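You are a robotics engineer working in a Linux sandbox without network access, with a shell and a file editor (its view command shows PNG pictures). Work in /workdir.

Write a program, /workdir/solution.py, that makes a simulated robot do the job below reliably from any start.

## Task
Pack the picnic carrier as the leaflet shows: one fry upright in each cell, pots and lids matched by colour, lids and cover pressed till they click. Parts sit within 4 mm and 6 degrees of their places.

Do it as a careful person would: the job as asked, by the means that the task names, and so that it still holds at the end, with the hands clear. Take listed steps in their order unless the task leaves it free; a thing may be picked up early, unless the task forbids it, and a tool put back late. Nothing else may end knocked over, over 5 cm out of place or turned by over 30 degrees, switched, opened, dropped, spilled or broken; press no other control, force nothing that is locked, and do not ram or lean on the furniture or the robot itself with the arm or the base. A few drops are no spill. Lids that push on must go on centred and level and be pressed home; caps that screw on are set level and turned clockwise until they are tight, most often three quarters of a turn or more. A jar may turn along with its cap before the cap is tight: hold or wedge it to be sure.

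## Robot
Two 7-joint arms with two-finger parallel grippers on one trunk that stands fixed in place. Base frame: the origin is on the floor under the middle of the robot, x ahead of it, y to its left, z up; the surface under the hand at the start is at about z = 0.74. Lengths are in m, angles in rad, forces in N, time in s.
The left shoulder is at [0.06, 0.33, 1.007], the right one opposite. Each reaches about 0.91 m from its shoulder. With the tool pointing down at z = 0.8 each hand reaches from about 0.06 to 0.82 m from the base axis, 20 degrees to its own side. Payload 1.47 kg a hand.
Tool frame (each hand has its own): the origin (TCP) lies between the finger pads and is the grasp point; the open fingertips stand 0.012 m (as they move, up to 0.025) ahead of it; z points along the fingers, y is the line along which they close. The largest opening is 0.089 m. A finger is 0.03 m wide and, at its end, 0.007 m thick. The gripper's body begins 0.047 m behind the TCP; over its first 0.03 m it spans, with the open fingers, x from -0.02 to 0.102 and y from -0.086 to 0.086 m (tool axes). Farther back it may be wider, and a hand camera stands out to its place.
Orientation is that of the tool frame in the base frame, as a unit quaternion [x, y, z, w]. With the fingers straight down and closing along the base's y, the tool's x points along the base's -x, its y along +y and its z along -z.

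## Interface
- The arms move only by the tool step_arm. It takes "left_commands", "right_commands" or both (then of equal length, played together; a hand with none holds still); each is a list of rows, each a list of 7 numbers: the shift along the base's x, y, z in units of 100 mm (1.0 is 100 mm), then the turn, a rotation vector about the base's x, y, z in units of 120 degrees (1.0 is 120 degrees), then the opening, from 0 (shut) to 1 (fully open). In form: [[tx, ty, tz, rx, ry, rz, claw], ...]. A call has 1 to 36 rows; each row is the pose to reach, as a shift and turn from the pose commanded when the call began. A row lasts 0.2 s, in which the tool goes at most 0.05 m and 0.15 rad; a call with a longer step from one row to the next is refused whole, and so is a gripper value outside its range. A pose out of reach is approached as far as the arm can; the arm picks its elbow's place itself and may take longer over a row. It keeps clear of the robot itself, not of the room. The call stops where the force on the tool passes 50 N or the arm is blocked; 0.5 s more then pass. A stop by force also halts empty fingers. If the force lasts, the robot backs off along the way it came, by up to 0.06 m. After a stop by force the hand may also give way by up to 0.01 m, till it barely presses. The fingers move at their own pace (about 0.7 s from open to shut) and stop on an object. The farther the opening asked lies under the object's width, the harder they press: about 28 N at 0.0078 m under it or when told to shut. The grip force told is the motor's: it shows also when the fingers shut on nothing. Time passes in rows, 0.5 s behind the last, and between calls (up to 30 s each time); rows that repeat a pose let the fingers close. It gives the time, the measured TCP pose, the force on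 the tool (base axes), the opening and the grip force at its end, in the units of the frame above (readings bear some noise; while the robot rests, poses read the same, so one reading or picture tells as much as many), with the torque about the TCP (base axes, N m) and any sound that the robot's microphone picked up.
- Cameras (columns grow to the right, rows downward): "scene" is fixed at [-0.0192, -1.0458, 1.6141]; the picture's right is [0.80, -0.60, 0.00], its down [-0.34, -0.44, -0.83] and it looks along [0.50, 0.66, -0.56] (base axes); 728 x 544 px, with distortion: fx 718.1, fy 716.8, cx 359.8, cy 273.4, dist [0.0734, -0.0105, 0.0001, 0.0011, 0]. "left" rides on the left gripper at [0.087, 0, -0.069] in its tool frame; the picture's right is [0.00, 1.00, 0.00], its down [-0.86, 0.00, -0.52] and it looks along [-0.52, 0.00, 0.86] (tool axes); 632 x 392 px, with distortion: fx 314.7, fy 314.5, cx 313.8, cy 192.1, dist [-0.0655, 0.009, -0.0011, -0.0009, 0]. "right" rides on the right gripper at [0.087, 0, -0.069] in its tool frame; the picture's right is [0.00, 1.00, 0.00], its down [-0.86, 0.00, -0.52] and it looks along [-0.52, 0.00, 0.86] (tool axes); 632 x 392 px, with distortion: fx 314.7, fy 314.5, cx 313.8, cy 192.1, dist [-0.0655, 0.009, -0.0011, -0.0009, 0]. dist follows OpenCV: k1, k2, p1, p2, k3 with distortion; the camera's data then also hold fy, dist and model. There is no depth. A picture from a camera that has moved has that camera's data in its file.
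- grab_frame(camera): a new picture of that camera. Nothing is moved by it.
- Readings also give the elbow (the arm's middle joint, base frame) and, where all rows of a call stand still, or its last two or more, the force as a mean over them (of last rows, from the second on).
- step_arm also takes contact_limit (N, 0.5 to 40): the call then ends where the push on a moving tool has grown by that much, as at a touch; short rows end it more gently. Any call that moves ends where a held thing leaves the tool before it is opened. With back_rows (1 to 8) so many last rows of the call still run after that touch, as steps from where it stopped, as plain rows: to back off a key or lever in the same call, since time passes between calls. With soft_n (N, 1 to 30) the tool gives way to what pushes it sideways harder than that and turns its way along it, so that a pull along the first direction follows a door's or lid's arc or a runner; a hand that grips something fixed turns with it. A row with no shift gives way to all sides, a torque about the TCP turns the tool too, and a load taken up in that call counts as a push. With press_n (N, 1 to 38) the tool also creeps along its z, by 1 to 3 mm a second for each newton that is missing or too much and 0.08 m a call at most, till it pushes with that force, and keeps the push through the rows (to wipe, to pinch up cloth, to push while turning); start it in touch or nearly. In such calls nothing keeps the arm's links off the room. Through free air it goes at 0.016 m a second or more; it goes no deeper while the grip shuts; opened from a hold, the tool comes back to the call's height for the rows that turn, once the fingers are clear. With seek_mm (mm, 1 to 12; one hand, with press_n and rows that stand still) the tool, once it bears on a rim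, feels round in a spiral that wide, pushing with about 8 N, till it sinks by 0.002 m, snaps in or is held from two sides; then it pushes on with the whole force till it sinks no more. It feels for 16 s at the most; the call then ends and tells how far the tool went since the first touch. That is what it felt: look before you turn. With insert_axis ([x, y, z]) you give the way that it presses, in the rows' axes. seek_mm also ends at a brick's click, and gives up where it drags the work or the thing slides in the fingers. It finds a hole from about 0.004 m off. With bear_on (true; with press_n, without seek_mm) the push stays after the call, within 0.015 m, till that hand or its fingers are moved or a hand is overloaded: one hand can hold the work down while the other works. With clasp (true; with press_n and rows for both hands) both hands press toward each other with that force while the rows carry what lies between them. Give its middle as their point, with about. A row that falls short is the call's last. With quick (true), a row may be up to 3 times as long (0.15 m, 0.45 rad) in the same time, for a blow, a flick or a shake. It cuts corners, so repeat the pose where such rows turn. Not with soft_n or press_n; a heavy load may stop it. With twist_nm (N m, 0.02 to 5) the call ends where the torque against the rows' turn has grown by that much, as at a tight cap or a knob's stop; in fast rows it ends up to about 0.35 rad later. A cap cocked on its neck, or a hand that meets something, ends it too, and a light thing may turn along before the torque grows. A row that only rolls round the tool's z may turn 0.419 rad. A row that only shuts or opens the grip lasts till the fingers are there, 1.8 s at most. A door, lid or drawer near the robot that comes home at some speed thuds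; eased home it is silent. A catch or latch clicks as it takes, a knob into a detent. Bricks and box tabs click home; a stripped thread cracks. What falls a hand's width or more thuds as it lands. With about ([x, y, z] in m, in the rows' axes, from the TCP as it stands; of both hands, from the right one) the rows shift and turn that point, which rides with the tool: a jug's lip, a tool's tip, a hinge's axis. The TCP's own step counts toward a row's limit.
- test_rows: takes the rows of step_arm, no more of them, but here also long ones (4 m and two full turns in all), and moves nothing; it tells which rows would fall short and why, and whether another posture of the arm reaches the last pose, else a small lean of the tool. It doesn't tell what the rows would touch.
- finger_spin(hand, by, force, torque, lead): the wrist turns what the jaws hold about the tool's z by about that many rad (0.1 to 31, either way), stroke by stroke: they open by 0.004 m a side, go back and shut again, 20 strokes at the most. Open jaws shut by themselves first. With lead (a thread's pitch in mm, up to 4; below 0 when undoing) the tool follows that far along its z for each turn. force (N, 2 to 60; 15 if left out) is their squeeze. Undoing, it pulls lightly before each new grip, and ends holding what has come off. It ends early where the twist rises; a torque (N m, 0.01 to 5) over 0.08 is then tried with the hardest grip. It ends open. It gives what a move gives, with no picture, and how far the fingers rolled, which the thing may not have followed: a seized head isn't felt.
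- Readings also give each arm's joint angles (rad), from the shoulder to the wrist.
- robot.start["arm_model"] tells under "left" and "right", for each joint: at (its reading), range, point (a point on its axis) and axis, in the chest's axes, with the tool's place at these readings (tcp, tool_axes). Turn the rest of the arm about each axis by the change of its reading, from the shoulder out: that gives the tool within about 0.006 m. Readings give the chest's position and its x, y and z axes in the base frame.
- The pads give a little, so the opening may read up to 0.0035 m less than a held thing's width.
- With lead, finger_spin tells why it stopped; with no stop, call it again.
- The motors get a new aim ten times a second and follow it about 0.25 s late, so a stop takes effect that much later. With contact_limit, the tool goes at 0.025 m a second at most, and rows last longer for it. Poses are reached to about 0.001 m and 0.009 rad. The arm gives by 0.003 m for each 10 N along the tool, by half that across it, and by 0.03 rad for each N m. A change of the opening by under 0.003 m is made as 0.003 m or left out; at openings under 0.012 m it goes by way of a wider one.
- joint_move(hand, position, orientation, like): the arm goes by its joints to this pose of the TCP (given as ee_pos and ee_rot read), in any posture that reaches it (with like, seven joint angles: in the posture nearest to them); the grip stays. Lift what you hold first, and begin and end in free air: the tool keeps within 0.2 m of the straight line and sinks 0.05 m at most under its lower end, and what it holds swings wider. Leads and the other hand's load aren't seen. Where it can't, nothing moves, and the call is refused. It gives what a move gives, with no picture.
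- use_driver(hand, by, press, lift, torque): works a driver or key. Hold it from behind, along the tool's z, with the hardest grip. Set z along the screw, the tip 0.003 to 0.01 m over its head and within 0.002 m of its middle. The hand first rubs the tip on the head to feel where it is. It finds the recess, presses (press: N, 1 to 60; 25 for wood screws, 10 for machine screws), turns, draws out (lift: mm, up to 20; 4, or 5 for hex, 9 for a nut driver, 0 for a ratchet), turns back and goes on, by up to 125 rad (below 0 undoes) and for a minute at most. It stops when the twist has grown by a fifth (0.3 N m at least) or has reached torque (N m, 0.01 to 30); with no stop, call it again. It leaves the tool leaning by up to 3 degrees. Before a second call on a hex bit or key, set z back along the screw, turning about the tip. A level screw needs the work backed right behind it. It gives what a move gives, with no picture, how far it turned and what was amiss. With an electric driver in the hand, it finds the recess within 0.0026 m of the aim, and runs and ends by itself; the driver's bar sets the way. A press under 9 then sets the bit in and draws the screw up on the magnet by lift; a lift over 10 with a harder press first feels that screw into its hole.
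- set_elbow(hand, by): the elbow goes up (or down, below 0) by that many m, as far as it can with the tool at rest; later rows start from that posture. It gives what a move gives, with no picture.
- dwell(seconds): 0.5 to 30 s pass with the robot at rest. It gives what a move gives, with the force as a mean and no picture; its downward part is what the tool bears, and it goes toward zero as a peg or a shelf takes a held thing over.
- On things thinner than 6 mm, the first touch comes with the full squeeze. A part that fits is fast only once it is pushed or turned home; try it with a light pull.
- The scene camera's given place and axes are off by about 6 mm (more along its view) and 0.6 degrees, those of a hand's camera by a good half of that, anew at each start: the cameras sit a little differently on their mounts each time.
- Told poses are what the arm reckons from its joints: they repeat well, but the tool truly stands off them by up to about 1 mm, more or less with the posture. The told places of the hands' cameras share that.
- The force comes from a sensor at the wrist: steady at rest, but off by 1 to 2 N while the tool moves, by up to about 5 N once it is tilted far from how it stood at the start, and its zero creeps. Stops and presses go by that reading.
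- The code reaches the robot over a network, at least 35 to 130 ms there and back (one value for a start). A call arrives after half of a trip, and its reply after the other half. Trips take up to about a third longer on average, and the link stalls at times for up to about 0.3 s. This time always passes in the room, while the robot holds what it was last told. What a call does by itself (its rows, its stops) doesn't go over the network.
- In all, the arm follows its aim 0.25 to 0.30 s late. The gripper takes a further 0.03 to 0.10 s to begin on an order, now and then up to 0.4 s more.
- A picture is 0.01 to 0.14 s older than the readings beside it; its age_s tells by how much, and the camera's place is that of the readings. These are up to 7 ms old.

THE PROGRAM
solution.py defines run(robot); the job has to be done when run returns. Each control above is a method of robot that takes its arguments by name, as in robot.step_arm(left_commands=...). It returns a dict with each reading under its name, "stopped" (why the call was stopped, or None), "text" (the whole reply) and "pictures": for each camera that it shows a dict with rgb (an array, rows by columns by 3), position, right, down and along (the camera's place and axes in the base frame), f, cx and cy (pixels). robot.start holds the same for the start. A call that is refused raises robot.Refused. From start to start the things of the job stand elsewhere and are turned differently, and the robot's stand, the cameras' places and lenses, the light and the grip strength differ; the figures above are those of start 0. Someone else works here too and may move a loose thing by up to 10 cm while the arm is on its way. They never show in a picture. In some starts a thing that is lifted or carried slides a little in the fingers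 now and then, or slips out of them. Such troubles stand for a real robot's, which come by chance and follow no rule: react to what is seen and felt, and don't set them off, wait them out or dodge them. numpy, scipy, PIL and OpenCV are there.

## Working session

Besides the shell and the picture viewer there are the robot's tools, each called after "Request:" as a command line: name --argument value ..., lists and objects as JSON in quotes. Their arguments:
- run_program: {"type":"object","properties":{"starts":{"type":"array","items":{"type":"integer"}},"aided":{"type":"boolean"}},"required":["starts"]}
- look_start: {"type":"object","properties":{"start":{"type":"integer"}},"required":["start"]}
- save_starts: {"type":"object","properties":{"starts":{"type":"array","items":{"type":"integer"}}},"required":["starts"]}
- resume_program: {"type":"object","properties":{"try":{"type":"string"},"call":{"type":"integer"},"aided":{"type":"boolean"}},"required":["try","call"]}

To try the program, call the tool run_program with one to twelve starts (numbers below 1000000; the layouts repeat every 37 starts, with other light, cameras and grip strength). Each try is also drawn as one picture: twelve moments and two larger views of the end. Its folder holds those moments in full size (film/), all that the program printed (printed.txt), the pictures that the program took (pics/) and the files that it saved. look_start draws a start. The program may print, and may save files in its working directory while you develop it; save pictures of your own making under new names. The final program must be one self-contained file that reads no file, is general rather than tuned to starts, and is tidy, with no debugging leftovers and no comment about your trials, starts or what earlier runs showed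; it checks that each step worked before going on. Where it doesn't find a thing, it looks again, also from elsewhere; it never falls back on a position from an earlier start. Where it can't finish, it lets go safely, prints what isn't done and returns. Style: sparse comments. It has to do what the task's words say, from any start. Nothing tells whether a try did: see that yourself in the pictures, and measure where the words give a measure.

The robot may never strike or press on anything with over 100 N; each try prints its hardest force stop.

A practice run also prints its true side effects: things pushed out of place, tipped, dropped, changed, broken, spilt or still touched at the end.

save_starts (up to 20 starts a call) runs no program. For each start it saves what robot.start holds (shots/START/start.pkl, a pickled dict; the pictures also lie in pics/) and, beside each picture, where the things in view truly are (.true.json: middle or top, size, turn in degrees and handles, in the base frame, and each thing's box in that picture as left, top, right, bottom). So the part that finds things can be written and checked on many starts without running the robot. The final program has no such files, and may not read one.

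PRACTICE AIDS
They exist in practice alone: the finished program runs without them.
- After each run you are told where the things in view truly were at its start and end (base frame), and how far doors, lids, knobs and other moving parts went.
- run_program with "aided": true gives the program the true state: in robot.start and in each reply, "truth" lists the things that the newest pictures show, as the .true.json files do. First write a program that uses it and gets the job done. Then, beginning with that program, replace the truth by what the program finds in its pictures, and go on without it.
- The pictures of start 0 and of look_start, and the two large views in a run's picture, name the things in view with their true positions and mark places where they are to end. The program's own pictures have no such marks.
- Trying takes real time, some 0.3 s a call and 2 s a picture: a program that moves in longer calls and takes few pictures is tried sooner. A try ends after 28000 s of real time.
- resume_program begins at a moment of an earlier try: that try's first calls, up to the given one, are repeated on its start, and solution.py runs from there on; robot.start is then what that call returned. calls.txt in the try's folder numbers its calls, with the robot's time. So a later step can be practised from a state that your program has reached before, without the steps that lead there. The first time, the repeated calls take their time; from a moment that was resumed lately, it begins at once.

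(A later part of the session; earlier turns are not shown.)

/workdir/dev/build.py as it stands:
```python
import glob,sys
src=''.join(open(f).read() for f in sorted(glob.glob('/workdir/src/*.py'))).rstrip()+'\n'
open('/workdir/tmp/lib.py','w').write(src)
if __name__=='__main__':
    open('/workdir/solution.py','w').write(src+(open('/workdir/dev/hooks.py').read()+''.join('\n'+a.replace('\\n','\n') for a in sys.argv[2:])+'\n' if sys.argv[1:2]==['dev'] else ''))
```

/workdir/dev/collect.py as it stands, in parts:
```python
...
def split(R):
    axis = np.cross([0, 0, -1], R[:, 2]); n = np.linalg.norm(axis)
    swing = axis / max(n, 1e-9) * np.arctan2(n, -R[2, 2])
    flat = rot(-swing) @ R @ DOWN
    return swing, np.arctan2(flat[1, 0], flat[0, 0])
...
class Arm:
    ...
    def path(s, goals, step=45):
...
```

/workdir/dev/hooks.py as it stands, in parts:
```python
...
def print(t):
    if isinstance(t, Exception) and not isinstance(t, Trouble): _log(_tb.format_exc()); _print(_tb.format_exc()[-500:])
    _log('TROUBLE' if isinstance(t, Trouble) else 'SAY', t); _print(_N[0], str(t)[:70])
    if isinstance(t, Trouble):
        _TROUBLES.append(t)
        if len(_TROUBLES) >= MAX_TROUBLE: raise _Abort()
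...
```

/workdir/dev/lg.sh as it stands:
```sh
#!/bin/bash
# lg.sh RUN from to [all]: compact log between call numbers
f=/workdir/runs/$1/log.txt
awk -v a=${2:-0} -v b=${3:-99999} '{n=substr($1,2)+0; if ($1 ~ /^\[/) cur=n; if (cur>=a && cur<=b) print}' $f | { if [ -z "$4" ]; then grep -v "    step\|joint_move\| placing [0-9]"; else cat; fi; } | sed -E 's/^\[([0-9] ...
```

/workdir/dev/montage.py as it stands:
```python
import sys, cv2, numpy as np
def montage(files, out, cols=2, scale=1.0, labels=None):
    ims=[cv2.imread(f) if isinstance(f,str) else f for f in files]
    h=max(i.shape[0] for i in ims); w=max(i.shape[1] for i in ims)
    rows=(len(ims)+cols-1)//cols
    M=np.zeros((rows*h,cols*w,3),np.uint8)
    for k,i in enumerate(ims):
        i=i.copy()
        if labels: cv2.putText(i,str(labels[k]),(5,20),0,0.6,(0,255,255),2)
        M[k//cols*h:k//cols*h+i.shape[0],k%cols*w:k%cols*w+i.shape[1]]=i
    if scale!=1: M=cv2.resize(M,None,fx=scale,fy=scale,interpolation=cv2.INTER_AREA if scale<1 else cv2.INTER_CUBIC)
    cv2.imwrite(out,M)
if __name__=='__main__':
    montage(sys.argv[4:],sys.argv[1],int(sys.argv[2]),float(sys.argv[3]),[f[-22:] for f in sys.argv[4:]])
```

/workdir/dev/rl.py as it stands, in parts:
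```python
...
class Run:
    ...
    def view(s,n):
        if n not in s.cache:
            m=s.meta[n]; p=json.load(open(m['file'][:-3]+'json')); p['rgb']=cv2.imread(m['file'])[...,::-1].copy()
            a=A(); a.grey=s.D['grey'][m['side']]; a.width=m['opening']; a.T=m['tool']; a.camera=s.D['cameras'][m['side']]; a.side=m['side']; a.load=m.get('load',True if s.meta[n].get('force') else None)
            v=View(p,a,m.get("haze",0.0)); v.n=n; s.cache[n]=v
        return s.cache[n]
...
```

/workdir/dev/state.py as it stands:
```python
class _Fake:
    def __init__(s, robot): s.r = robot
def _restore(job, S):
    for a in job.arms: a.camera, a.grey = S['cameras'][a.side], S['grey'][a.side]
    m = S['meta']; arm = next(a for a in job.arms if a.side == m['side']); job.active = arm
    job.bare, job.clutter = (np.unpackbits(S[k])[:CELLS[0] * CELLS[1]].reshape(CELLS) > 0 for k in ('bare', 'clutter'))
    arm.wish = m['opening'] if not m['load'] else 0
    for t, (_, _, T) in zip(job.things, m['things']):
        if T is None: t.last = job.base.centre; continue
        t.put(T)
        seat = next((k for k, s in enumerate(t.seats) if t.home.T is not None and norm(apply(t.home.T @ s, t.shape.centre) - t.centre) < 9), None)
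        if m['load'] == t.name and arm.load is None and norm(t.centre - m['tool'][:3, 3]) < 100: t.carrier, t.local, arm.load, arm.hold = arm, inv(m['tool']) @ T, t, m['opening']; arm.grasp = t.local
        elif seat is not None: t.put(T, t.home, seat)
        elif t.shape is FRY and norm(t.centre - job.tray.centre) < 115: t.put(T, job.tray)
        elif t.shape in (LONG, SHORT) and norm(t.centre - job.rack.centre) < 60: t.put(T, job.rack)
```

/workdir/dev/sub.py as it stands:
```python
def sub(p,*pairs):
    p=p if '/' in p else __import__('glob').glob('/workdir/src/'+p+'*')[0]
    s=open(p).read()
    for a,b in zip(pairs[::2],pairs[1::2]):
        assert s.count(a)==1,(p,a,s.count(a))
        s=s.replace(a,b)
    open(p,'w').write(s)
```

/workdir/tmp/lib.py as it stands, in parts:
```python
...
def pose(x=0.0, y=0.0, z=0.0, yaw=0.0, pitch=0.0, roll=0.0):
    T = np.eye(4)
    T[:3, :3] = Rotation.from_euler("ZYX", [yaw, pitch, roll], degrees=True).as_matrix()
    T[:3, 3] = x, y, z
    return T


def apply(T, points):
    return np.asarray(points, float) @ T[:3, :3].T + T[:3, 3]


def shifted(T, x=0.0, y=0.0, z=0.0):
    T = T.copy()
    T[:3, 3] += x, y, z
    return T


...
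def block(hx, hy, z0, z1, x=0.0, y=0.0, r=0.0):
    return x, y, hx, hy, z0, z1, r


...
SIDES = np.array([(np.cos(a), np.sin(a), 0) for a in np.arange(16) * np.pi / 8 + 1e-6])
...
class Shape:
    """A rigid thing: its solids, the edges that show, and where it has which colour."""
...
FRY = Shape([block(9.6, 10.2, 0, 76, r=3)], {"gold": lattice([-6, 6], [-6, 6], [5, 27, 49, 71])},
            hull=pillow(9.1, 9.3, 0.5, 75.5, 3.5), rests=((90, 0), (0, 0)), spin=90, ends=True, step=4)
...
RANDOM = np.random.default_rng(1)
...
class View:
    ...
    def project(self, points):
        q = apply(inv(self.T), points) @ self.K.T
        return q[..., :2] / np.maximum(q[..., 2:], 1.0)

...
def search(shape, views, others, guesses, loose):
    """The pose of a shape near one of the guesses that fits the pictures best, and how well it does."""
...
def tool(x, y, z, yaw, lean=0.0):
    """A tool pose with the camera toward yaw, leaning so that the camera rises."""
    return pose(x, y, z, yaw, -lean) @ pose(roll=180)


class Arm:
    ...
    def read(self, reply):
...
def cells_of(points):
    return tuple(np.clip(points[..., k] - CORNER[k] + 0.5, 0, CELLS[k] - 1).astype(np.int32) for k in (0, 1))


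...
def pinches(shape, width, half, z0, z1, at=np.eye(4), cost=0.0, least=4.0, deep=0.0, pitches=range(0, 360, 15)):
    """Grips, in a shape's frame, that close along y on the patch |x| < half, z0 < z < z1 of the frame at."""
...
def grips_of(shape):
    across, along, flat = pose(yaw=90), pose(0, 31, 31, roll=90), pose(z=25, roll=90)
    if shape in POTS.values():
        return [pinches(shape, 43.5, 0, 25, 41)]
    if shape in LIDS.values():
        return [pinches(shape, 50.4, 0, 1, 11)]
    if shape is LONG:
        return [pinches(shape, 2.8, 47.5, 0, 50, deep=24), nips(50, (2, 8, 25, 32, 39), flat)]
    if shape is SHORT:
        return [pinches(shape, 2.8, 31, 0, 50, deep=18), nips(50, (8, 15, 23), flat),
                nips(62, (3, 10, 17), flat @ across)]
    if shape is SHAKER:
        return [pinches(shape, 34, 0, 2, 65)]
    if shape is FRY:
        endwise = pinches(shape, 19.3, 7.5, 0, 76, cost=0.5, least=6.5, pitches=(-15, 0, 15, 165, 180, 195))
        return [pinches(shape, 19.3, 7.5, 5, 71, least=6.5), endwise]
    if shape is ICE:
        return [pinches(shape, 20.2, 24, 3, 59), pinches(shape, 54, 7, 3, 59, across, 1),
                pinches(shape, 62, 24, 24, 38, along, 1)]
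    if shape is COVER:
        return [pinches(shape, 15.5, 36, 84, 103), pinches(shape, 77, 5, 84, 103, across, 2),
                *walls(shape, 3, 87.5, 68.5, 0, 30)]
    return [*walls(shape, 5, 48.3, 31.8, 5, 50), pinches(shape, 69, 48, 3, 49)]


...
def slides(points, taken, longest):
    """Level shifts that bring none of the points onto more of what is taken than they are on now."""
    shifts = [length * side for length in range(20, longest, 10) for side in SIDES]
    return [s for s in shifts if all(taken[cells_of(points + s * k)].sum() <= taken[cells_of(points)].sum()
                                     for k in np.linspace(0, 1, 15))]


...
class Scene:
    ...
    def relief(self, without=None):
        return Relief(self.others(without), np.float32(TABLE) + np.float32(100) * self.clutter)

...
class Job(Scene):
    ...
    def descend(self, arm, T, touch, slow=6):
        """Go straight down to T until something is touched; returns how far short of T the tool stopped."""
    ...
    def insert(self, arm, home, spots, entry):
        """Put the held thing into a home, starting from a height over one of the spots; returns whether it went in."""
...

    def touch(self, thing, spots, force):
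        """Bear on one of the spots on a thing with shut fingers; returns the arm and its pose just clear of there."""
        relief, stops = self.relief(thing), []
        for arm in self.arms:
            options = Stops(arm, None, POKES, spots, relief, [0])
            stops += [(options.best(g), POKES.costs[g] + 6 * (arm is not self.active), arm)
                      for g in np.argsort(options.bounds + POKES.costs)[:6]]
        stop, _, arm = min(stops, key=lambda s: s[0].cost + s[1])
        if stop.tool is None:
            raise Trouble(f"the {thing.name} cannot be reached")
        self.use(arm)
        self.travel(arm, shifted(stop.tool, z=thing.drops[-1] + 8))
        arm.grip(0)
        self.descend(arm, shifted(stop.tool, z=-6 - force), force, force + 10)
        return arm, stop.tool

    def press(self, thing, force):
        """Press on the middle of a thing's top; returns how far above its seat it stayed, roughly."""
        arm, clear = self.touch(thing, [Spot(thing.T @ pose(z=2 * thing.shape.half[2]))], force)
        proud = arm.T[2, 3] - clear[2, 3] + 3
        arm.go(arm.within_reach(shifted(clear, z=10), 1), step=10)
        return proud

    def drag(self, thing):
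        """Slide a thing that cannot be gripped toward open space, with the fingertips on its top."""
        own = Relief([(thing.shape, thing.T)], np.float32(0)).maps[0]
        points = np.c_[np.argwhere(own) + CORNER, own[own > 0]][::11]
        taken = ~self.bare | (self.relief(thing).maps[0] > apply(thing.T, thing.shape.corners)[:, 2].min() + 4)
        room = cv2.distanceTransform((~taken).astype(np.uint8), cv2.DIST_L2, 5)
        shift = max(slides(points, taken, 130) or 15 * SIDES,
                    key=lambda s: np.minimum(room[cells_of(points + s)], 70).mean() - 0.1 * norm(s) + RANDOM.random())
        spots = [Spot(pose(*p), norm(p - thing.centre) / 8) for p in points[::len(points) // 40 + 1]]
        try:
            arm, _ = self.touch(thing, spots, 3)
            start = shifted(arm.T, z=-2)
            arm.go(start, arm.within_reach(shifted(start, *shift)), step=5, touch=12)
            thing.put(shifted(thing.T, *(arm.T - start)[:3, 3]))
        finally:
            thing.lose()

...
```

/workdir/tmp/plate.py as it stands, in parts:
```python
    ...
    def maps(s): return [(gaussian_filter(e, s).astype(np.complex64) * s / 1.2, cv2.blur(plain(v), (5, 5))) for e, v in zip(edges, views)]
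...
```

View /workdir/tmp/o.png

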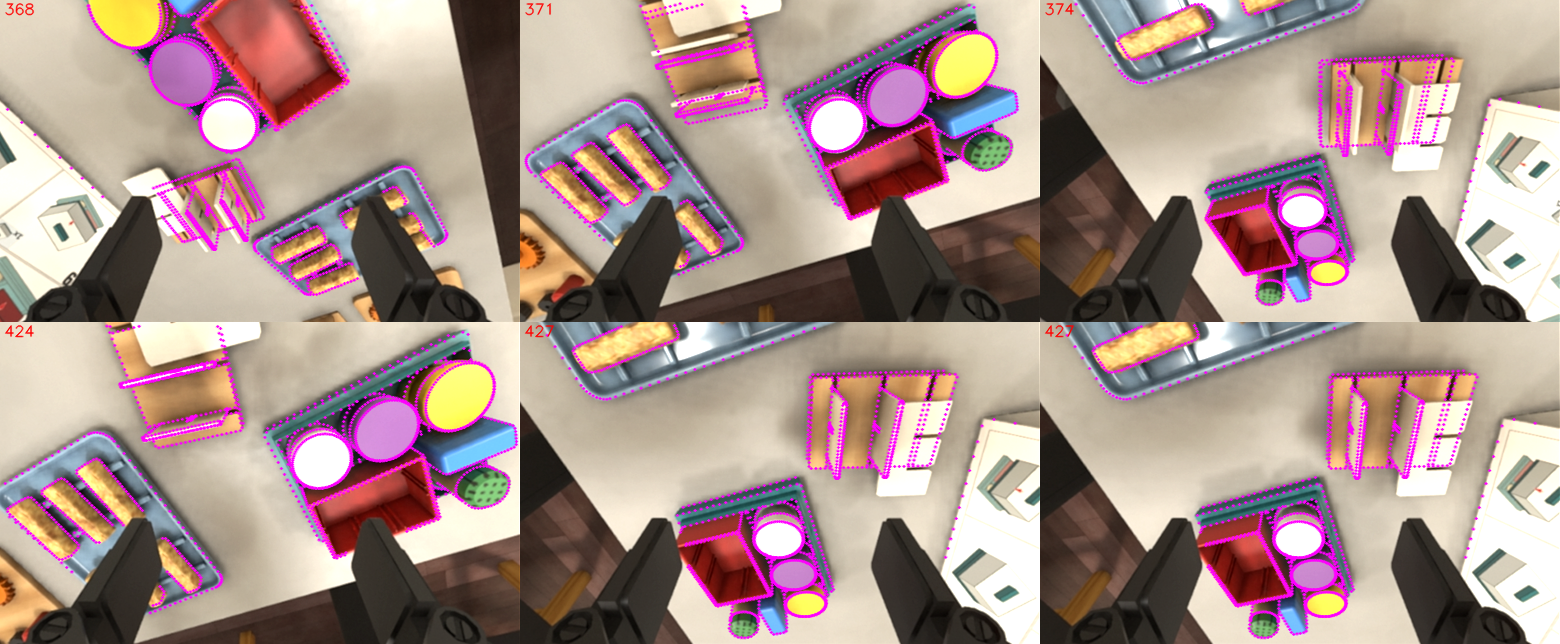

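```bash
cd /workdir && W=200 dev/lg.sh 044_start377 427 461 all | grep -v "refit\|search" | head -40; cat > tmp/v1.py <<'E'
import sys; sys.path.insert(0,'dev')
from rl import *
R=Run('044_start377')
ims=[]
for n in (436,439,442,451):
    v=R.view(n); F=[f for f in R.fits if f['shape']=='LONG' and n in f['views'] and f['q']>.7]
    U=F[-1]['U']; big=Shape([block(70,70,0,10)],{"wood":None})
    al=v.project(apply(pose(810,60,745),big.corners)); c=(al.max(0)+al.min(0))/2; h=np.ptp(al,axis=0).max()/2; k=400/(2*h); o=c-h
    im=cv2.warpAffine(v.rgb[...,::-1].copy(),np.array([[k,0,-o[0]*k],[0,k,-o[1]*k]]),(400,400),flags=cv2.INTER_CUBIC); ims.append(im)
f=cv2.imread(sorted(glob.glob(R.folder+'/film/*.png'))[-1]); 
cv2.imwrite('tmp/o.png',np.vstack([np.hstack(ims),np.hstack([f[:400],np.zeros((400,1600-f.shape[1],3),np.uint8)])]))
E
python tmp/v1.py
```

```text
427 RECOVERED (800.2 72.7 760.3 yaw -99.0 tilt 90.0)
427 DRAG long divider (800.2 72.7 760.3 yaw -99.0 tilt 90.0)
428 step l 22 [819.4 69.3 800.8] F [0.3, -0.2, 0.3] w 0.0888 q [0.3 1.2 0 0.8 0 0.7 0.1] 
429 step l 2 [819.5 69.3 801.4] F [0.4, -0.3, 0.3] w 0.0 q [0.3 1.2 0 0.8 0 0.7 0.1] 
430 step l 12 [820.1 68.4 788.9] F [0.0, -0.3, 1.2] w 0.0 q [0.3 1.2 0 0.8 0 0.7 0.1] stopped in row 10 (left hand): the force on the tool changed by as much as was asked; the 
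430 descend short 4.6
431 step l 20 [795.2 -9.9 787] F [0.4, -0.2, 0.5] w 0.0 q [0.5 1.3 -0.1 0.7 0 0.8 0.2] 
431 TROUBLE no grip on the long divider
432 step l 5 [795.3 -10.2 811.8] F [0.2, -0.2, 0.3] w 0.0 q [0.5 1.2 -0.1 0.7 0 0.8 0.2] 
432 RECOVER long divider
433 step l 21 [694.6 96.1 929.1] F [0.7, 0.0, 0.5] w 0.0 q [0.5 0.8 -0.3 1 0.2 1.4 1.6] 
434 step l 2 [694.6 96.1 929.1] F [0.8, -0.1, 0.4] w 0.0888 q [0.5 0.8 -0.3 1 0.2 1.4 1.6] 
437 step l 20 [695.2 39.7 934.4] F [0.8, 0.0, 0.1] w 0.0888 q [0.4 0.8 0 1 0 1.3 0] 
440 step l 20 [651.9 1.4 929.6] F [0.6, 0.1, 0.3] w 0.0888 q [0.3 0.8 0.3 1 -0.2 1.4 -1.6] 
442 RECOVERED (792.9 45.6 756.2 yaw -100.0 tilt 90.0)
442 DRAG long divider (792.9 45.6 756.2 yaw -100.0 tilt 90.0)
443 step l 24 [803.2 50.1 824.6] F [0.2, 0.0, 0.4] w 0.0888 q [0.4 1.1 -0.1 0.9 0 0.7 0.1] 
444 step l 2 [803.1 50.1 824.8] F [0.2, 0.1, 0.3] w 0.0 q [0.4 1.1 -0.1 0.9 0 0.7 0.1] 
445 step l 15 [803.9 49.8 794.8] F [0.4, -0.1, 0.4] w 0.0 q [0.4 1.1 -0.1 0.9 0 0.7 0.1] 
445 descend short -0.1
446 step l 20 [785.1 -30.6 793.1] F [0.4, 0.0, 0.1] w 0.0 q [0.5 1.3 -0.1 0.7 0 0.8 0.3] 
446 TROUBLE no grip on the long divider
447 step l 5 [785.4 -30.3 817.6] F [0.4, -0.1, 0.1] w 0.0 q [0.5 1.2 -0.1 0.7 0 0.8 0.2] 
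447 RECOVER long divider
448 step l 21 [686.7 73.1 928.3] F [0.4, 0.2, 0.3] w 0.0 q [0.5 0.8 -0.3 0.9 0.2 1.4 1.6] 
449 step l 2 [686.7 73 928.1] F [0.6, 0.3, 0.4] w 0.0888 q [0.5 0.8 -0.3 0.9 0.2 1.4 1.6] 
452 step l 20 [685.7 19 932.4] F [0.8, 0.0, 0.3] w 0.0888 q [0.5 0.8 0 1 0 1.3 0] 
455 step l 20 [641 -17.6 927.6] F [0.7, 0.1, 0.1] w 0.0888 q [0.4 0.8 0.2 1 -0.2 1.4 -1.6] 
457 RECOVERED (793.1 45.6 756.3 yaw -99.8 tilt 90.0)
457 DRAG long divider (793.1 45.6 756.3 yaw -99.8 tilt 90.0)
458 step l 24 [811.7 50 812.3] F [0.3, -0.2, 0.3] w 0.0888 q [0.4 1.2 -0.1 0.8 0.1 0.7 0.1] 
459 step l 2 [811.7 50 812.3] F [0.3, -0.1, 0.2] w 0.0 q [0.4 1.2 -0.1 0.8 0.1 0.7 0.1] 
460 step l 12 [811.5 49.9 795.5] F [0.4, -0.3, 0.2] w 0.0 q [0.4 1.2 -0.1 0.8 0.1 0.7 0.1] 
460 descend short 0.4
461 step l 18 [791.1 -20.3 792.9] F [0.4, -0.1, 0.0] w 0.0 q [0.5 1.3 -0.1 0.7 0 0.8 0.2] 
461 TROUBLE no grip on the long divider
```

View /workdir/tmp/o.png

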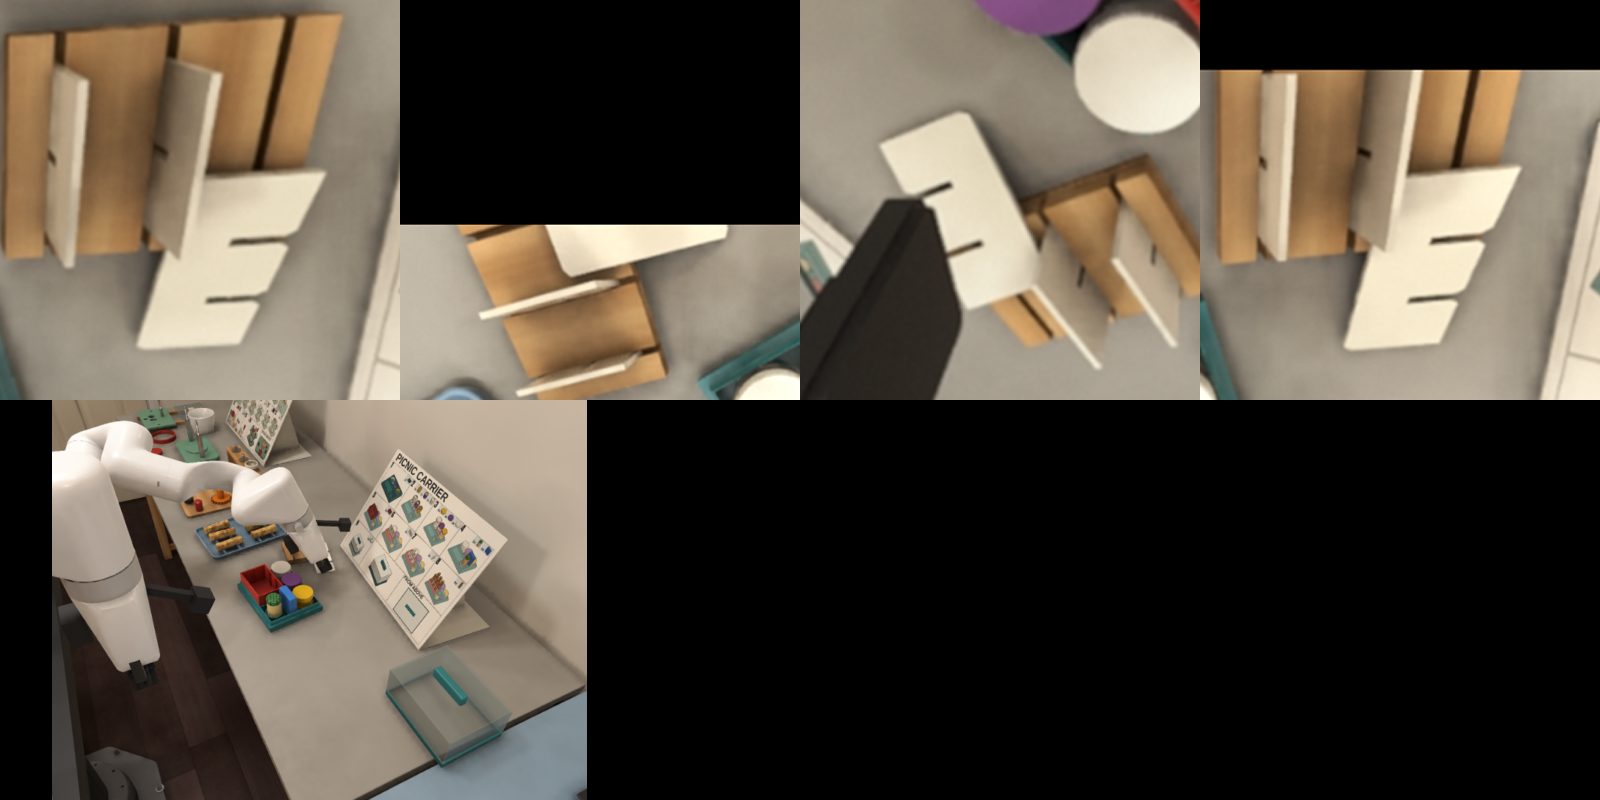

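```bash
cd /workdir && W=190 dev/lg.sh 044_start285 430 760 | grep -v "refit \(FRY\|TRAY\|SHORT\|BASE\|HOLDER\|RACK\)\|search\|test:\|descend\|took" | head -70
```

```text
432 plan left cost 8.7 w 19 pick[1.0 lean -30 bear -17 slack 74 open 34] place[4.1 lean 60 bear 20 slack 350 open 28 seat 1 drop 0]
439 TROUBLE the fry left the fingers
441 RECOVER fry
451 RECOVERED (609.4 169.8 748.6 yaw 31.3 tilt 91.5)
451 plan left cost 9.7 w 19 pick[2.8 lean 47 bear 6 slack 359 open 34] place[3.4 lean -45 bear 103 slack 173 open 28 seat 4 drop 4]
467 plan left cost 9.4 w 19 pick[4.1 lean 60 bear 8 slack 354 open 34] place[2.1 lean -30 bear 103 slack 175 open 28 seat 4 drop 0]
477 grip FRY q 0.52 d [0.6 -0.1 1] r [0.4 0 -0.2] 
480 grip FRY q 0.53 d [0.6 -0.3 1] r [0.6 0 -0.3] 
482 insert True
486 end misfit 0.29 d [2.8 2.9]
486 inspect fry 1.00 local (36.2 -19.1 4.0 yaw 177.2 tilt 0.0) 
486 PACKED fry True
486 plan left cost 5.1 w 19 pick[1.6 lean -0 bear 12 slack 148 open 28] place[0.1 lean 0 bear 19 slack 170 open 28 seat 1 drop 0]
492 end misfit 0.30 d [-0.1 0]
492 plan left cost 5.1 w 19 pick[1.6 lean -0 bear 13 slack 148 open 28] place[0.1 lean -0 bear 19 slack 170 open 28 seat 1 drop 0]
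501 grip FRY q 0.64 d [0 0.2 -0.7] r [-0.3 0 0] 
504 grip FRY q 0.60 d [0 0.3 -1.3] r [-0.5 0 0] 
506 insert True
506 PACK fry (542.0 71.0 750.0 yaw -98.8 tilt 0.0)
510 end misfit 0.37 d [-1 0.1]
510 inspect fry 1.00 local (-0.2 17.2 4.0 yaw 179.2 tilt 0.0) 
510 PACKED fry True
510 PACK fry (541.2 71.4 750.0 yaw -99.5 tilt 0.0)
512 end misfit 0.39 d [0 -0]
512 inspect fry 1.00 local (-0.2 17.2 4.0 yaw 179.2 tilt 0.0) 
512 PACKED fry True
512 STRAIGHT True astray [False]
512 PACK fry (581.6 432.7 762.1 yaw -20.1 tilt 90.0)
512 plan left cost 9.1 w 19 pick[1.0 lean -30 bear -13 slack 64 open 34] place[5.3 lean 60 bear -76 slack 199 open 28 seat 5 drop 4]
516 plan left cost 9.0 w 19 pick[1.0 lean -30 bear -13 slack 66 open 34] place[5.3 lean 60 bear -76 slack 199 open 28 seat 5 drop 4]
526 grip FRY q 0.47 d [0.5 -0.1 -0.3] 
529 grip FRY q 0.43 d [0.3 0 -0.2] 
531 insert True
535 end misfit 0.48 d [-1 0.7]
535 inspect fry 1.00 local (33.4 17.4 4.0 yaw -179.9 tilt 0.0) 
535 PACKED fry True
535 STRAIGHT True astray [False]
535 PACK fry (677.8 314.5 778.1 yaw -81.9 tilt 98.9)
535 plan left cost 9.5 w 19 pick[1.8 lean -21 bear -15 slack 29 open 34] place[4.0 lean 60 bear 3 slack 242 open 28 seat None drop 0.0] PARK (500.0 -160.0 816.0 yaw -45.0 tilt 180.0)
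549 TROUBLE the fry is not where it was
550 RECOVER fry
559 RECOVERED (613.0 434.7 759.8 yaw 73.4 tilt 89.1)
559 plan left cost 9.6 w 19 pick[2.6 lean 46 bear -17 slack 296 open 34] place[3.8 lean -45 bear -67 slack 60 open 28 seat 3 drop 4]
561 plan left cost 11.0 w 19 pick[4.4 lean 61 bear -18 slack 307 open 34] place[3.1 lean -30 bear 101 slack 164 open 28 seat 4 drop 8]
575 plan left cost 10.9 w 19 pick[4.0 lean 60 bear -18 slack 307 open 34] place[3.4 lean -30 bear 101 slack 164 open 28 seat 4 drop 8]
585 grip FRY q 0.65 d [-0.7 -0.2 -1.2] r [0.4 0 -0.2] 
588 grip FRY q 0.66 d [-0.6 -0.1 -1.1] 
590 insert True
594 end misfit 0.22 d [1.2 -2.6]
594 inspect fry 1.00 local (30.6 -18.4 4.0 yaw 163.9 tilt 0.0) 
594 PACKED fry True
594 plan left cost 11.0 w 19 pick[5.8 lean -0 bear 86 slack 141 open 34] place[1.0 lean 0 bear -68 slack 151 open 28 seat 3 drop 0]
599 end misfit 0.29 d [-0.1 -0.1]
599 plan left cost 11.0 w 19 pick[5.8 lean -0 bear 87 slack 141 open 34] place[1.0 lean -0 bear -68 slack 151 open 28 seat 3 drop 0]
609 grip FRY q 0.49 d [0 -1.4 -1.7] r [2.1 0 0] 
612 grip FRY q 0.56 d [0 -0.7 -1.7] r [1.1 0 0] 
614 insert True
614 PACK fry (539.3 39.0 750.0 yaw 79.5 tilt 0.0)
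618 end misfit 0.27 d [-0.4 -0.1]
618 inspect fry 1.00 local (-33.4 17.3 4.0 yaw 1.0 tilt 0.0) 
618 PACKED fry True
618 PACK fry (539.2 38.6 750.0 yaw 80.5 tilt 0.0)
620 end misfit 0.26 d [0 -0]
620 inspect fry 1.00 local (-33.4 17.3 4.0 yaw 1.0 tilt 0.0) 
620 PACKED fry True
620 STRAIGHT True astray [False]
620 PACK fry (681.2 333.2 762.0 yaw 130.9 tilt 90.0)
620 plan left cost 12.8 w 19 pick[5.6 lean 60 bear -6 slack 319 open 28] place[4.2 lean -30 bear -69 slack 67 open 24 seat 2 drop 8]
625 plan left cost 12.7 w 19 pick[5.6 lean 60 bear -6 slack 319 open 28] place[4.2 lean -30 bear -69 slack 67 open 24 seat 2 drop 8]
635 grip FRY q 0.57 d [1.4 -0.5 2.4] r [0.6 0 -0.4] 
```

```bash
cd /workdir && W=190 dev/lg.sh 044_start333 340 400 | grep -v "refit \(FRY\|TRAY\|SHORT\|BASE\|HOLDER\|RACK\)\|test:" | head -30; echo; W=220 dev/lg.sh 044_start293 508 514 all | head; echo; W=190 dev/lg.sh 044_start377 245 278 all | grep -v "refit\|search" | cut -c1-190 | head -30
```

```text
342 descend short 9.1
343 press 6 proud 0.1 clicks [0, 0]
346 inspect short divider 1.00 local (16.5 0.3 4.0 yaw -90.0 tilt 0.0) 
346 PACKED short divider True
346 PACK fry (563.7 396.0 762.2 yaw 18.8 tilt 90.0)
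346 plan left cost 9.8 w 19 pick[2.6 lean -30 bear 10 slack 16 open 34] place[4.6 lean 60 bear 31 slack 230 open 28 seat 0 drop 8]
351 plan left cost 9.4 w 19 pick[2.2 lean -30 bear 11 slack 13 open 34] place[4.4 lean 60 bear 30 slack 205 open 28 seat 1 drop 4]
354 descend short 0.3
355 took w 20.0 q [-0.1 1.1 -0.2 0.8 0.2 1.7 0.1]
361 grip FRY q 0.33 d [-2.1 0 1.1] 
362 descend short 1.2
363 insert True
367 end misfit 10.18 d [-0.3 0]
370 end misfit 10.18 d [-0.3 0]
373 end misfit 10.18 d [-0.3 0]
373 inspect fry 0.00 local (-0.3 17.1 4.0 yaw -90.0 tilt 0.0) 
373 TROUBLE the fry does not sit right
374 RECOVER fry
384 search FRY 3 6 q 0.23 (680.7 -48.3 749.6 yaw 57.8 tilt 90.0)
384 search FRY 3 6 q 0.50 (705.2 -7.2 753.8 yaw 54.3 tilt 29.7)
384 search FRY 3 6 q 0.43 (659.0 -46.2 783.1 yaw -148.2 tilt 112.2)
384 search FRY 3 6 q 0.29 (694.1 76.2 792.9 yaw -12.8 tilt 89.9)
384 search FRY 3 6 q 0.34 (672.6 74.3 807.0 yaw -95.9 tilt 97.6)
384 search FRY 3 6 q 0.31 (676.4 64.2 822.4 yaw 3.7 tilt 88.3)
384 RECOVERED (705.2 -7.2 753.8 yaw 54.3 tilt 29.7)
384 plan left cost 3.1 w 19 pick[0.4 lean 15 bear 34 slack 75 open 34] place[0.6 lean -15 bear 118 slack 69 open 28 seat 1 drop 0]
399 plan left cost 3.2 w 19 pick[0.3 lean 16 bear 34 slack 73 open 34] place[0.7 lean -15 bear 118 slack 70 open 28 seat 1 drop 0]

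508 step l 12 [549.5 107.4 897.1] F [-0.1, -1.2, 0.0] w 0.0188 q [-0.4 1.2 1.4 1.3 2.4 -1.2 -1.1] 
508 descend short 0.1
510 grip FRY q 0.27 d [1.6 -1.9 2.7] r [2.8 0 -1.6] 
511 step l 6 [550 108.3 936.9] F [-0.1, -1.1, -0.3] w 0.0188 q [-0.4 1.2 1.5 1.2 2.4 -1.3 -1.1] 
511 insert False
511 placing 1.5 lean -30 bear -90 slack 110 seat None drop 0.0
512 step l 22 [516.6 0.6 902] F [-0.3, -0.3, -0.9] w 0.0188 q [0.1 1.2 1.4 1.2 1.8 -1.5 -2.5] 
513 step l 21 [506.2 -29 882.1] F [-0.3, -0.2, -1.5] w 0.0188 q [0.3 1.3 1.5 1 1.6 -1.7 -3.1] left hand out of reach, approached as far as the arm can: row 7 (row 7: joint 6, 7 at its end (1 is at the shoulder); short by
513 TROUBLE the left arm did not get there. 
514 step l 5 [503.9 -27.4 898.8] F [-0.2, -0.2, -1.5] w 0.0188 q [0.3 1.3 1.5 1 1.6 -1.7 -3.1] left hand out of reach, approached as far as the arm can: row 3 (row 3: joint 6, 7 at its end (1 is at the shoulder); short b

245 inspect shaker 1.00 local (53.5 -39.9 6.0 yaw 15.0 tilt 0.0) 
245 PACKED shaker True
245 PACK ice pack (628.7 49.4 740.1 yaw 176.6 tilt 0.0)
245 plan right cost 3.2 w 54 pick[0.1 lean -0 bear 53 slack 41 open 69] place[0.3 lean -0 bear -10 slack 52 open 63 seat 0 drop 0]
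247 step r 14 [628.9 46.6 872.2] F [-0.5, 0.5, 0.2] w 0.0688 q [0.5 0.9 0.2 1 -0.2 1.2 -0.9] 
249 plan right cost 2.9 w 54 pick[0.0 lean 0 bear 54 slack 42 open 69] place[0.2 lean -0 bear -10 slack 52 open 63 seat 0 drop 0]
251 step r 5 [627.8 44.6 832.9] F [-0.6, 0.2, 0.2] w 0.0688 q [0.5 0.9 0.2 1.1 -0.2 1.1 -0.9] 
252 step r 10 [628.2 44.8 805.7] F [-0.4, 0.3, 0.4] w 0.0688 q [0.5 0.9 0.2 1.1 -0.2 1.1 -0.9] 
252 descend short -0.2
253 step r 2 [628.1 44.8 805.8] F [-0.8, 0.4, 0.1] w 0.0541 q [0.5 0.9 0.2 1.1 -0.2 1.1 -0.9] 
253 took w 54.1 q [0.5 0.9 0.2 1.1 -0.2 1.1 -0.9]
254 step r 5 [628.5 45.1 824.2] F [-0.8, 0.5, 2.6] w 0.0497 q [0.5 0.9 0.2 1.1 -0.2 1.1 -0.9] 
254 placing 0.2 lean -0 bear -10 slack 52 seat 0 drop 0
255 step r 16 [639.1 17.3 843.2] F [-0.5, 0.4, 0.4] w 0.0 q [0.4 0.9 0.2 1.1 -0.1 1.2 -0.7] stopped in row 3 (right hand): the held thing left the tool; the commanded pose is now the
255 TROUBLE the ice pack left the fingers
256 step r 5 [639.2 17.7 868.4] F [-0.6, 0.3, 0.4] w 0.0 q [0.4 0.8 0.2 1.1 -0.1 1.2 -0.7] 
256 RECOVER ice pack
257 step r 13 [606.9 55.4 906.6] F [-0.4, 0.3, -0.2] w 0.0 q [0.4 0.8 0.3 1.1 -0.3 1.3 -1.6] 
258 step r 2 [606.9 55.4 906.6] F [-0.6, 0.4, 0.2] w 0.0888 q [0.4 0.8 0.3 1.1 -0.3 1.3 -1.6] 
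261 step r 20 [663.4 35.1 910.5] F [-0.3, 0.4, -0.1] w 0.0888 q [0.5 0.9 0 1 0 1.2 0] 
264 step r 20 [657.8 -25.2 907.4] F [-0.3, 0.1, 0.2] w 0.0888 q [0.6 0.8 -0.3 1.1 0.2 1.3 1.6] 
266 RECOVERED (629.0 47.5 740.1 yaw 175.8 tilt 0.0)
266 plan right cost 3.3 w 54 pick[0.4 lean -0 bear 52 slack 40 open 69] place[0.2 lean 0 bear -11 slack 49 open 63 seat 0 drop 0]
268 step r 22 [631.6 40.5 873.9] F [-0.3, 0.1, 0.1] w 0.0688 q [0.5 0.9 0.2 1 -0.2 1.2 -0.6] 
269 step r 5 [628.5 48.7 872.5] F [-0.4, 0.3, 0.1] w 0.0688 q [0.5 0.9 0.2 1 -0.2 1.3 -0.8] 
271 plan right cost 2.9 w 54 pick[0.0 lean 0 bear 52 slack 40 open 69] place[0.2 lean 0 bear -11 slack 49 open 63 seat 0 drop 0]
273 step r 5 [629.3 47.2 832.3] F [-0.7, 0.2, 0.1] w 0.0688 q [0.5 0.9 0.2 1.1 -0.2 1.2 -0.8] 
274 step r 10 [628.8 47.5 806] F [-0.2, 0.2, 0.2] w 0.0688 q [0.5 0.9 0.2 1.1 -0.2 1.1 -0.8] 
274 descend short 0.1
275 step r 2 [628.7 47.5 806.2] F [-0.3, 0.4, 0.4] w 0.0541 q [0.5 0.9 0.2 1.1 -0.2 1.1 -0.8] 
```

```bash
cd /workdir && cat > tmp/sl1.py <<'E'
import re,glob,collections
lifts=collections.Counter(); slips=collections.Counter(); rows=[]
for f in sorted(glob.glob('runs/0*/log.txt')):
    r=int(f.split('/')[1][:3])
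    if r not in (22,30,35,36,38,41,43,44): continue
    L=open(f).read().splitlines(); cur=None; key=None
    for i,l in enumerate(L):
        if ' PACK ' in l: cur=l.split('PACK ')[1].split(' (')[0].split()[-1]
        if ' plan ' in l: w=re.search(r' w (\d+)',l)[1]
        if ' took ' in l: key=(cur,w); lifts[key]+=1; at=i
        if 'left the fingers' in l and 'TROUBLE' in l:
            slips[key]+=1
            if cur=='pack': print(f.split('/')[1],key,[ (re.search(r'\[([^\]]*)\] F',m)[1].split()[-1],re.search(r'F \[(.*?)\]',m)[1].split()[-1],re.search(r' w (\S+)',m)[1]) for m in L[at-1:i] if ' step ' in m][:5])
for k in sorted(lifts): print(k,lifts[k],slips[k])
E
python tmp/sl1.py
```

```text
022_start121 ('pack', '54') [('805.9', '0.0', '0.0541'), ('821.5', '-1.0', '0.0541'), ('872.8', '0.3', '0.0008')]
035_start206 ('pack', '54') [('809.1', '-0.3', '0.054'), ('825.', '-1.3', '0.054'), ('877.3', '-0.1', '0.0')]
036_start245 ('pack', '20') [('811.9', '0.0', '0.0204'), ('828.3', '-0.7', '0.0204'), ('859.6', '0.2', '0.0')]
043_start272 ('pack', '54') [('806.5', '2.3', '0.0539'), ('821.9', '-0.7', '0.0539'), ('872.1', '0.0', '0.0')]
043_start276 ('pack', '54') [('805.6', '-0.1', '0.0541'), ('821.3', '-0.6', '0.0541'), ('868.4', '0.0', '0.0')]
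044_start377 ('pack', '54') [('805.8', '0.1', '0.0541'), ('824.2', '2.6', '0.0497'), ('843.2', '0.4', '0.0')]
044_start377 ('pack', '54') [('806.2', '0.4', '0.0541'), ('824.4', '2.9', '0.0497'), ('841.4', '0.2', '0.0')]
('None', '19') 2 0
('cover', '16') 69 0
('cover', '77') 18 0
('divider', '3') 273 7
('divider', '50') 2 0
('divider', '62') 2 0
('fry', '19') 675 11
('holder', '5') 129 3
('holder', '69') 1 0
('lid', '50') 279 2
('pack', '20') 4 1
('pack', '54') 95 6
('pack', '62') 1 0
('pot', '44') 288 6
('shaker', '34') 92 0
```

```bash
cd /workdir && cat > tmp/sl2.py <<'E'
import re,glob,collections,numpy as np
rows=[]
for f in sorted(glob.glob('runs/0*/log.txt')):
    r=int(f.split('/')[1][:3])
    if r not in (36,38,41,43,44): continue
    L=open(f).read().splitlines(); rec=None; w=0
    for i,l in enumerate(L):
        if ' step ' in l: w=float(re.search(r' w (\S+)',l)[1])*1000
        if ' took ' in l: rec=dict(run=f.split('/')[1],n=l[1:4],w0=w,g=[],out=None)
        if 'grip FRY' in l and rec:
            if not rec['g']: rows.append(rec)
            rec['g'].append((float(re.search(r'q (\S+)',l)[1]),round(w-rec['w0'],1)))
        if rec and rec['g'] and rec['out'] is None:
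            if 'insert False' in l: rec['out']='no'
            if 'left the fingers' in l: rec['out']='slip'
            m=re.search(r'inspect fry (\S+) local \((\S+) (\S+) \S+ yaw (\S+)',l)
            if m:
                x,y,yaw=map(float,m.groups()[1:]); d=min(np.hypot(x-a,y-b) for a in (-33,0,33) for b in (-16.5,16.5)); t=abs((yaw+45)%90-45)
                rec['out']='FAIL' if m[1]=='0.00' else 'astray' if d>3.5 or t>6 else 'ok'
print(collections.Counter(r['out'] for r in rows))
ok=[r for r in rows if r['out']=='ok']
print('ok q',np.percentile([r['g'][-1][0] for r in ok],[0,1,2,5,10,50]),'dw',np.percentile([r['g'][-1][1] for r in ok],[0,1,2,5,10,50,99]))
for r in rows:
    if r['out'] not in('ok',) or r['g'][-1][0]<0.4 or abs(r['g'][-1][1])>0.6: print(r['run'],r['n'],round(r['w0'],1),r['g'],r['out'])
E
python tmp/sl2.py
```

```text
Counter({'ok': 385, 'astray': 15, 'no': 5, 'FAIL': 2})
ok q [0.32   0.3668 0.38   0.44   0.49   0.61  ] dw [-1.7   -0.6   -0.532 -0.3    0.     0.     0.   ]
036_start234 504 20.2 [(0.66, 0.0), (0.69, 0.0)] astray
036_start243 463 19.9 [(0.3, 0.0)] no
036_start250 429 20.1 [(0.74, 0.0), (0.69, 0.0)] astray
036_start256 429 20.0 [(0.58, -0.8), (0.59, -0.8)] ok
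036_start257 345 20.0 [(0.55, 0.0)] astray
036_start257 383 20.0 [(0.34, 0.0)] ok
036_start257 419 20.0 [(0.35, 0.0)] ok
038_start266 459 19.9 [(0.39, 0.0)] ok
038_start283 399 20.1 [(0.62, 0.0), (0.59, 0.0)] astray
038_start283 474 19.2 [(0.39, -0.9), (0.46, -0.9)] astray
038_start283 523 19.2 [(0.31, -0.9), (0.28, -0.9)] no
038_start292 366 19.9 [(0.41, 0.0)] FAIL
041_start265 395 19.6 [(0.42, 0.0), (0.37, 0.0)] ok
041_start357 415 20.1 [(0.52, 0.0), (0.38, 0.0)] ok
043_start268 389 18.9 [(0.44, 0.0), (0.33, 0.0)] astray
043_start268 534 17.7 [(0.72, 0.0), (0.67, 0.0)] astray
043_start269 483 19.4 [(0.67, 0.0), (0.67, -0.8)] ok
043_start272 420 18.8 [(0.67, -1.7), (0.62, -1.7)] ok
043_start273 354 20.0 [(0.38, 0.0)] ok
043_start273 373 20.0 [(0.39, 0.0), (0.34, 0.0)] ok
043_start274 424 20.0 [(0.7, 0.0), (0.24, -1.9)] no
043_start274 524 20.4 [(0.56, -0.4), (0.57, -0.4)] astray
043_start276 418 19.8 [(0.7, -0.3)] astray
043_start279 420 20.0 [(0.37, 0.0)] ok
043_start281 370 20.1 [(0.37, 0.0), (0.38, 0.0)] ok
043_start281 394 17.7 [(0.58, 0.0), (0.59, 0.0)] astray
044_start285 471 20.0 [(0.52, 0.0), (0.53, 0.0)] astray
044_start285 579 20.0 [(0.65, -0.4), (0.66, -0.4)] astray
044_start285 654 20.0 [(0.38, 0.0), (0.32, 0.0)] no
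044_start286 489 20.1 [(0.65, 0.0)] astray
044_start289 404 20.1 [(0.64, 0.0), (0.63, 0.0)] astray
044_start293 393 20.0 [(0.46, 0.0), (0.38, 0.0)] ok
044_start293 495 20.0 [(0.31, -1.2), (0.66, -1.2), (0.27, -1.2), (0.29, -1.2)] no
044_start333 355 20.0 [(0.33, 0.0)] FAIL
044_start333 523 20.0 [(0.61, 0.0), (0.55, 0.0)] astray
044_start334 381 20.0 [(0.45, 0.0), (0.32, 0.0)] ok
```

```bash
cd /workdir && python - <<'E'
import sys; sys.path.insert(0,'dev')
from sub import sub
sub('40','''        return [pinches(shape, 20.2, 24, 3, 59), pinches(shape, 54, 7, 3, 59, across, 1),
''','''        return [pinches(shape, 20.2, 24, 3, 59, deep=22), pinches(shape, 54, 7, 3, 59, across, 1, deep=26),
''')
sub('60','''    def touch(self, thing, spots, force):
''','''    def touch(self, thing, spots, force, depth):
''','''        self.descend(arm, shifted(stop.tool, z=-6 - force), force, force + 10)
''','''        self.descend(arm, shifted(stop.tool, z=-depth), force, depth + 4)
''','''pose(z=2 * thing.shape.half[2]))], force)''','''pose(z=2 * thing.shape.half[2]))], force, force + 6)''',
'''        """Slide a thing that cannot be gripped toward open space, with the fingertips on its top."""
        own =''','''        """Slide a thing that cannot be gripped toward open space within reach, with the fingertips on its top."""
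        def merit(shift):
            slack = max(arm.slack(tool(*thing.centre + shift, 0)) for arm in self.arms)
            return np.minimum(room[cells_of(points + shift)], 70).mean() + min(slack, 30) / 2 - 0.1 * norm(shift)

        own =''',
'''        taken = ~self.bare | (self.relief(thing).maps[0] > apply(thing.T, thing.shape.corners)[:, 2].min() + 4)
''','''        heights = apply(thing.T, thing.shape.corners)[:, 2]
        taken = ~self.bare | (self.relief(thing).maps[0] > heights.min() + 4)
''',
'''        shift = max(slides(points, taken, 130) or 15 * SIDES,
                    key=lambda s: np.minimum(room[cells_of(points + s)], 70).mean() - 0.1 * norm(s) + RANDOM.random())
''','''        shift = max(slides(points, taken, 130) or 15 * SIDES, key=lambda s: merit(s) + RANDOM.random())
''','''self.touch(thing, spots, 3)''','''self.touch(thing, spots, 3, np.ptp(heights) + 6)''')
E
python dev/build.py dev 'MAX_TROUBLE=14'; cat tmp/q1.py | head -30; W=190 dev/lg.sh 044_start285 654 800 | grep -v "refit \(FRY\|TRAY\|SHORT\|BASE\|HOLDER\|RACK\)\|search\|test:\|descend\|took\|PACK" | head -40
```

```text
import sys,time,re; sys.path.insert(0,'/workdir/dev')
from rl import *
def depth(sh,L,w):
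    tip=tip_depth(w); g=lattice(np.arange(-15,15.1,1),[0],tip-np.arange(0,45,.5)); ins=sh.holds(L,g)|sh.holds(L,g+(0,w/2-1.2,0))|sh.holds(L,g-(0,w/2-1.2,0))
    return (tip-g[ins,2]).max() if ins.any() else 0
for run in sys.argv[1:]:
    R=Run(run); log=open(R.folder+'/log.txt').read(); out=[]
    for m in re.finditer(r'\[(\d+) \d+s\] PACK (holder|long divider|short divider)',log):
        n=min(k for k in R.meta if k>int(m[1])); j=R.job(n)
        t=[t for t in j.parts if t.name==m[2] and t.seat is None][0]; t0=time.time()
        try: p=j.choose(t)
        except Exception as e: out.append('%s ERR'%m[2][:5]); continue
        L=inv(p.pick.tool)@p.pick.spot.pose
        out.append('%s c%.1f d%.0f ln%.0f/%.0f %s %.0fs'%(m[2][:2],p.cost,depth(t.shape,L,p.width),angle(p.pick.tool[:3,2],-UP),angle(p.place.tool[:3,2],-UP),'drop%d'%p.place.spot.drop if p.place.spot.seat is not None else 'PARK',time.time()-t0))
    print(run[9:],' | '.join(out))
660 grip FRY q 0.38 d [-0.2 1.3 -0.3] r [-2 0 1.1] 
663 grip FRY q 0.32 d [0 2.6 -0.1] r [-3.9 0 2.3] 
665 insert False
669 plan left cost 5.2 w 19 pick[0.0 lean 0 bear 93 slack 63 open 34] place[3.1 lean -0 bear 103 slack 144 open 24 seat 4 drop 8]
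674 end misfit 1.73 d [-1.1 -1.8]
677 end misfit 1.65 d [-1.8 -1.9]
680 end misfit 1.82 d [-1.6 -2.2]
693 TROUBLE the fry is not where it was
694 RECOVER fry
706 RECOVERED (454.2 -201.1 749.6 yaw -34.4 tilt 90.0)
706 plan left cost 13.3 w 19 pick[2.5 lean 45 bear -91 slack 36 open 34] place[6.6 lean -45 bear 101 slack 163 open 28 seat 4 drop 8]
713 plan left cost 12.5 w 19 pick[2.3 lean 45 bear -92 slack 34 open 34] place[6.8 lean -45 bear 101 slack 163 open 28 seat 4 drop 8]
715 plan left cost 12.9 w 19 pick[1.0 lean -30 bear -85 slack 42 open 34] place[8.1 lean 60 bear -79 slack 154 open 28 seat 4 drop 8]
724 grip FRY q 0.47 d [2.4 -0.8 -1.2] r [0.8 0 1.3] 
727 grip FRY q 0.40 d [2.7 -0.8 -1.4] r [0.7 0 1.3] 
729 insert True
733 end misfit 0.26 d [-0.8 2]
733 inspect fry 1.00 local (34.7 -14.9 4.0 yaw -1.7 tilt 0.0) 
733 STRAIGHT True astray [False]
736 end misfit 0.23 d [0 -0]
736 inspect fry 1.00 local (-33.4 17.3 4.0 yaw 0.3 tilt 0.0) 
739 end misfit 0.30 d [0 -0]
739 inspect fry 1.00 local (34.7 -14.9 4.0 yaw -1.8 tilt 0.0) 
742 end misfit 0.31 d [0.1 -0.1]
742 inspect fry 1.00 local (-0.3 17.1 4.0 yaw 178.8 tilt 0.0) 
745 end misfit 0.46 d [-0.2 -0.2]
745 inspect fry 1.00 local (33.2 17.5 4.0 yaw 179.2 tilt 0.0) 
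748 end misfit 0.94 d [-1.6 -13]
751 end misfit 0.99 d [-1.5 -12.8]
754 end misfit 0.93 d [-1.8 -13]
754 inspect fry 0.00 local (-32.5 -15.7 4.0 yaw 2.4 tilt 0.0) 
754 TROUBLE the fry does not sit right
755 RECOVER fry
765 RECOVERED (571.5 36.9 750.3 yaw 62.6 tilt 15.1)
765 plan left cost 5.6 w 19 pick[0.4 lean -15 bear 24 slack 85 open 34] place[1.8 lean -0 bear 110 slack 127 open 28 seat 2 drop 4]
783 plan left cost 5.0 w 19 pick[0.2 lean -13 bear 23 slack 90 open 34] place[1.7 lean -0 bear 20 slack 120 open 28 seat 2 drop 4]
792 grip FRY q 0.60 d [0 -1.4 -1.3] r [2.5 0 0] 
795 grip FRY q 0.63 d [0 -1.4 -1.2] r [2.4 0 0] 
797 insert True
```

```bash
cd /workdir && sed -e 's/(holder|long divider|short divider)/(ice pack)/' -e "s/    print(run\[9:\],' | '.join(out))/    print(run[9:],' | '.join(out),end=' ; ')/" tmp/q1.py > tmp/q2.py && python tmp/q2.py $(ls runs | grep "^04[34]") 2>&1 | tail -5; python dev/res.py 044_start377 436 'UNTIL("short")'
```

```text
267 ic c3.4 d30 ln0/0 drop0 1s ; 268 ic c3.1 d30 ln0/0 drop0 0s ; 269 ic c3.4 d30 ln0/0 drop0 0s ; 270 ic c3.1 d30 ln0/0 drop0 0s ; 272 ic c3.2 d30 ln0/0 drop0 0s ; 273 ic c3.4 d30 ln0/0 drop0 0s ; 274 ic c3.3 d30 ln0/0 drop0 0s ; 275 ic c3.3 d30 ln0/0 drop0 0s ; 276 ic c3.1 d30 ln0/0 drop0 0s ; 278 ic c3.8 d30 ln15/15 drop0 0s ; 279 ic c3.2 d30 ln0/0 drop0 0s ; 281 ic c3.3 d30 ln0/0 drop0 0s ; 284 ic c3.1 d30 ln0/0 drop0 0s ; 285 ic c3.2 d30 ln0/0 drop0 0s ; 286 ic c3.1 d30 ln0/0 drop0 0s ; 288 ic c3.1 d30 ln0/0 drop0 0s ; 289 ic c3.2 d30 ln0/0 drop0 0s ; 290 ic c3.1 d30 ln0/0 drop0 0s ; 293 ic c3.2 d30 ln0/0 drop0 0s ; 294 ic c3.1 d30 ln0/0 drop0 0s ; 333 ic c4.0 d30 ln15/15 drop0 0s ; 334 ic c3.6 d30 ln15/15 drop0 0s ; 335 ic c4.3 d30 ln0/0 drop0 0s ; 377 ic c3.2 d30 ln0/0 drop0 0s ; resume at call 435 left None
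```

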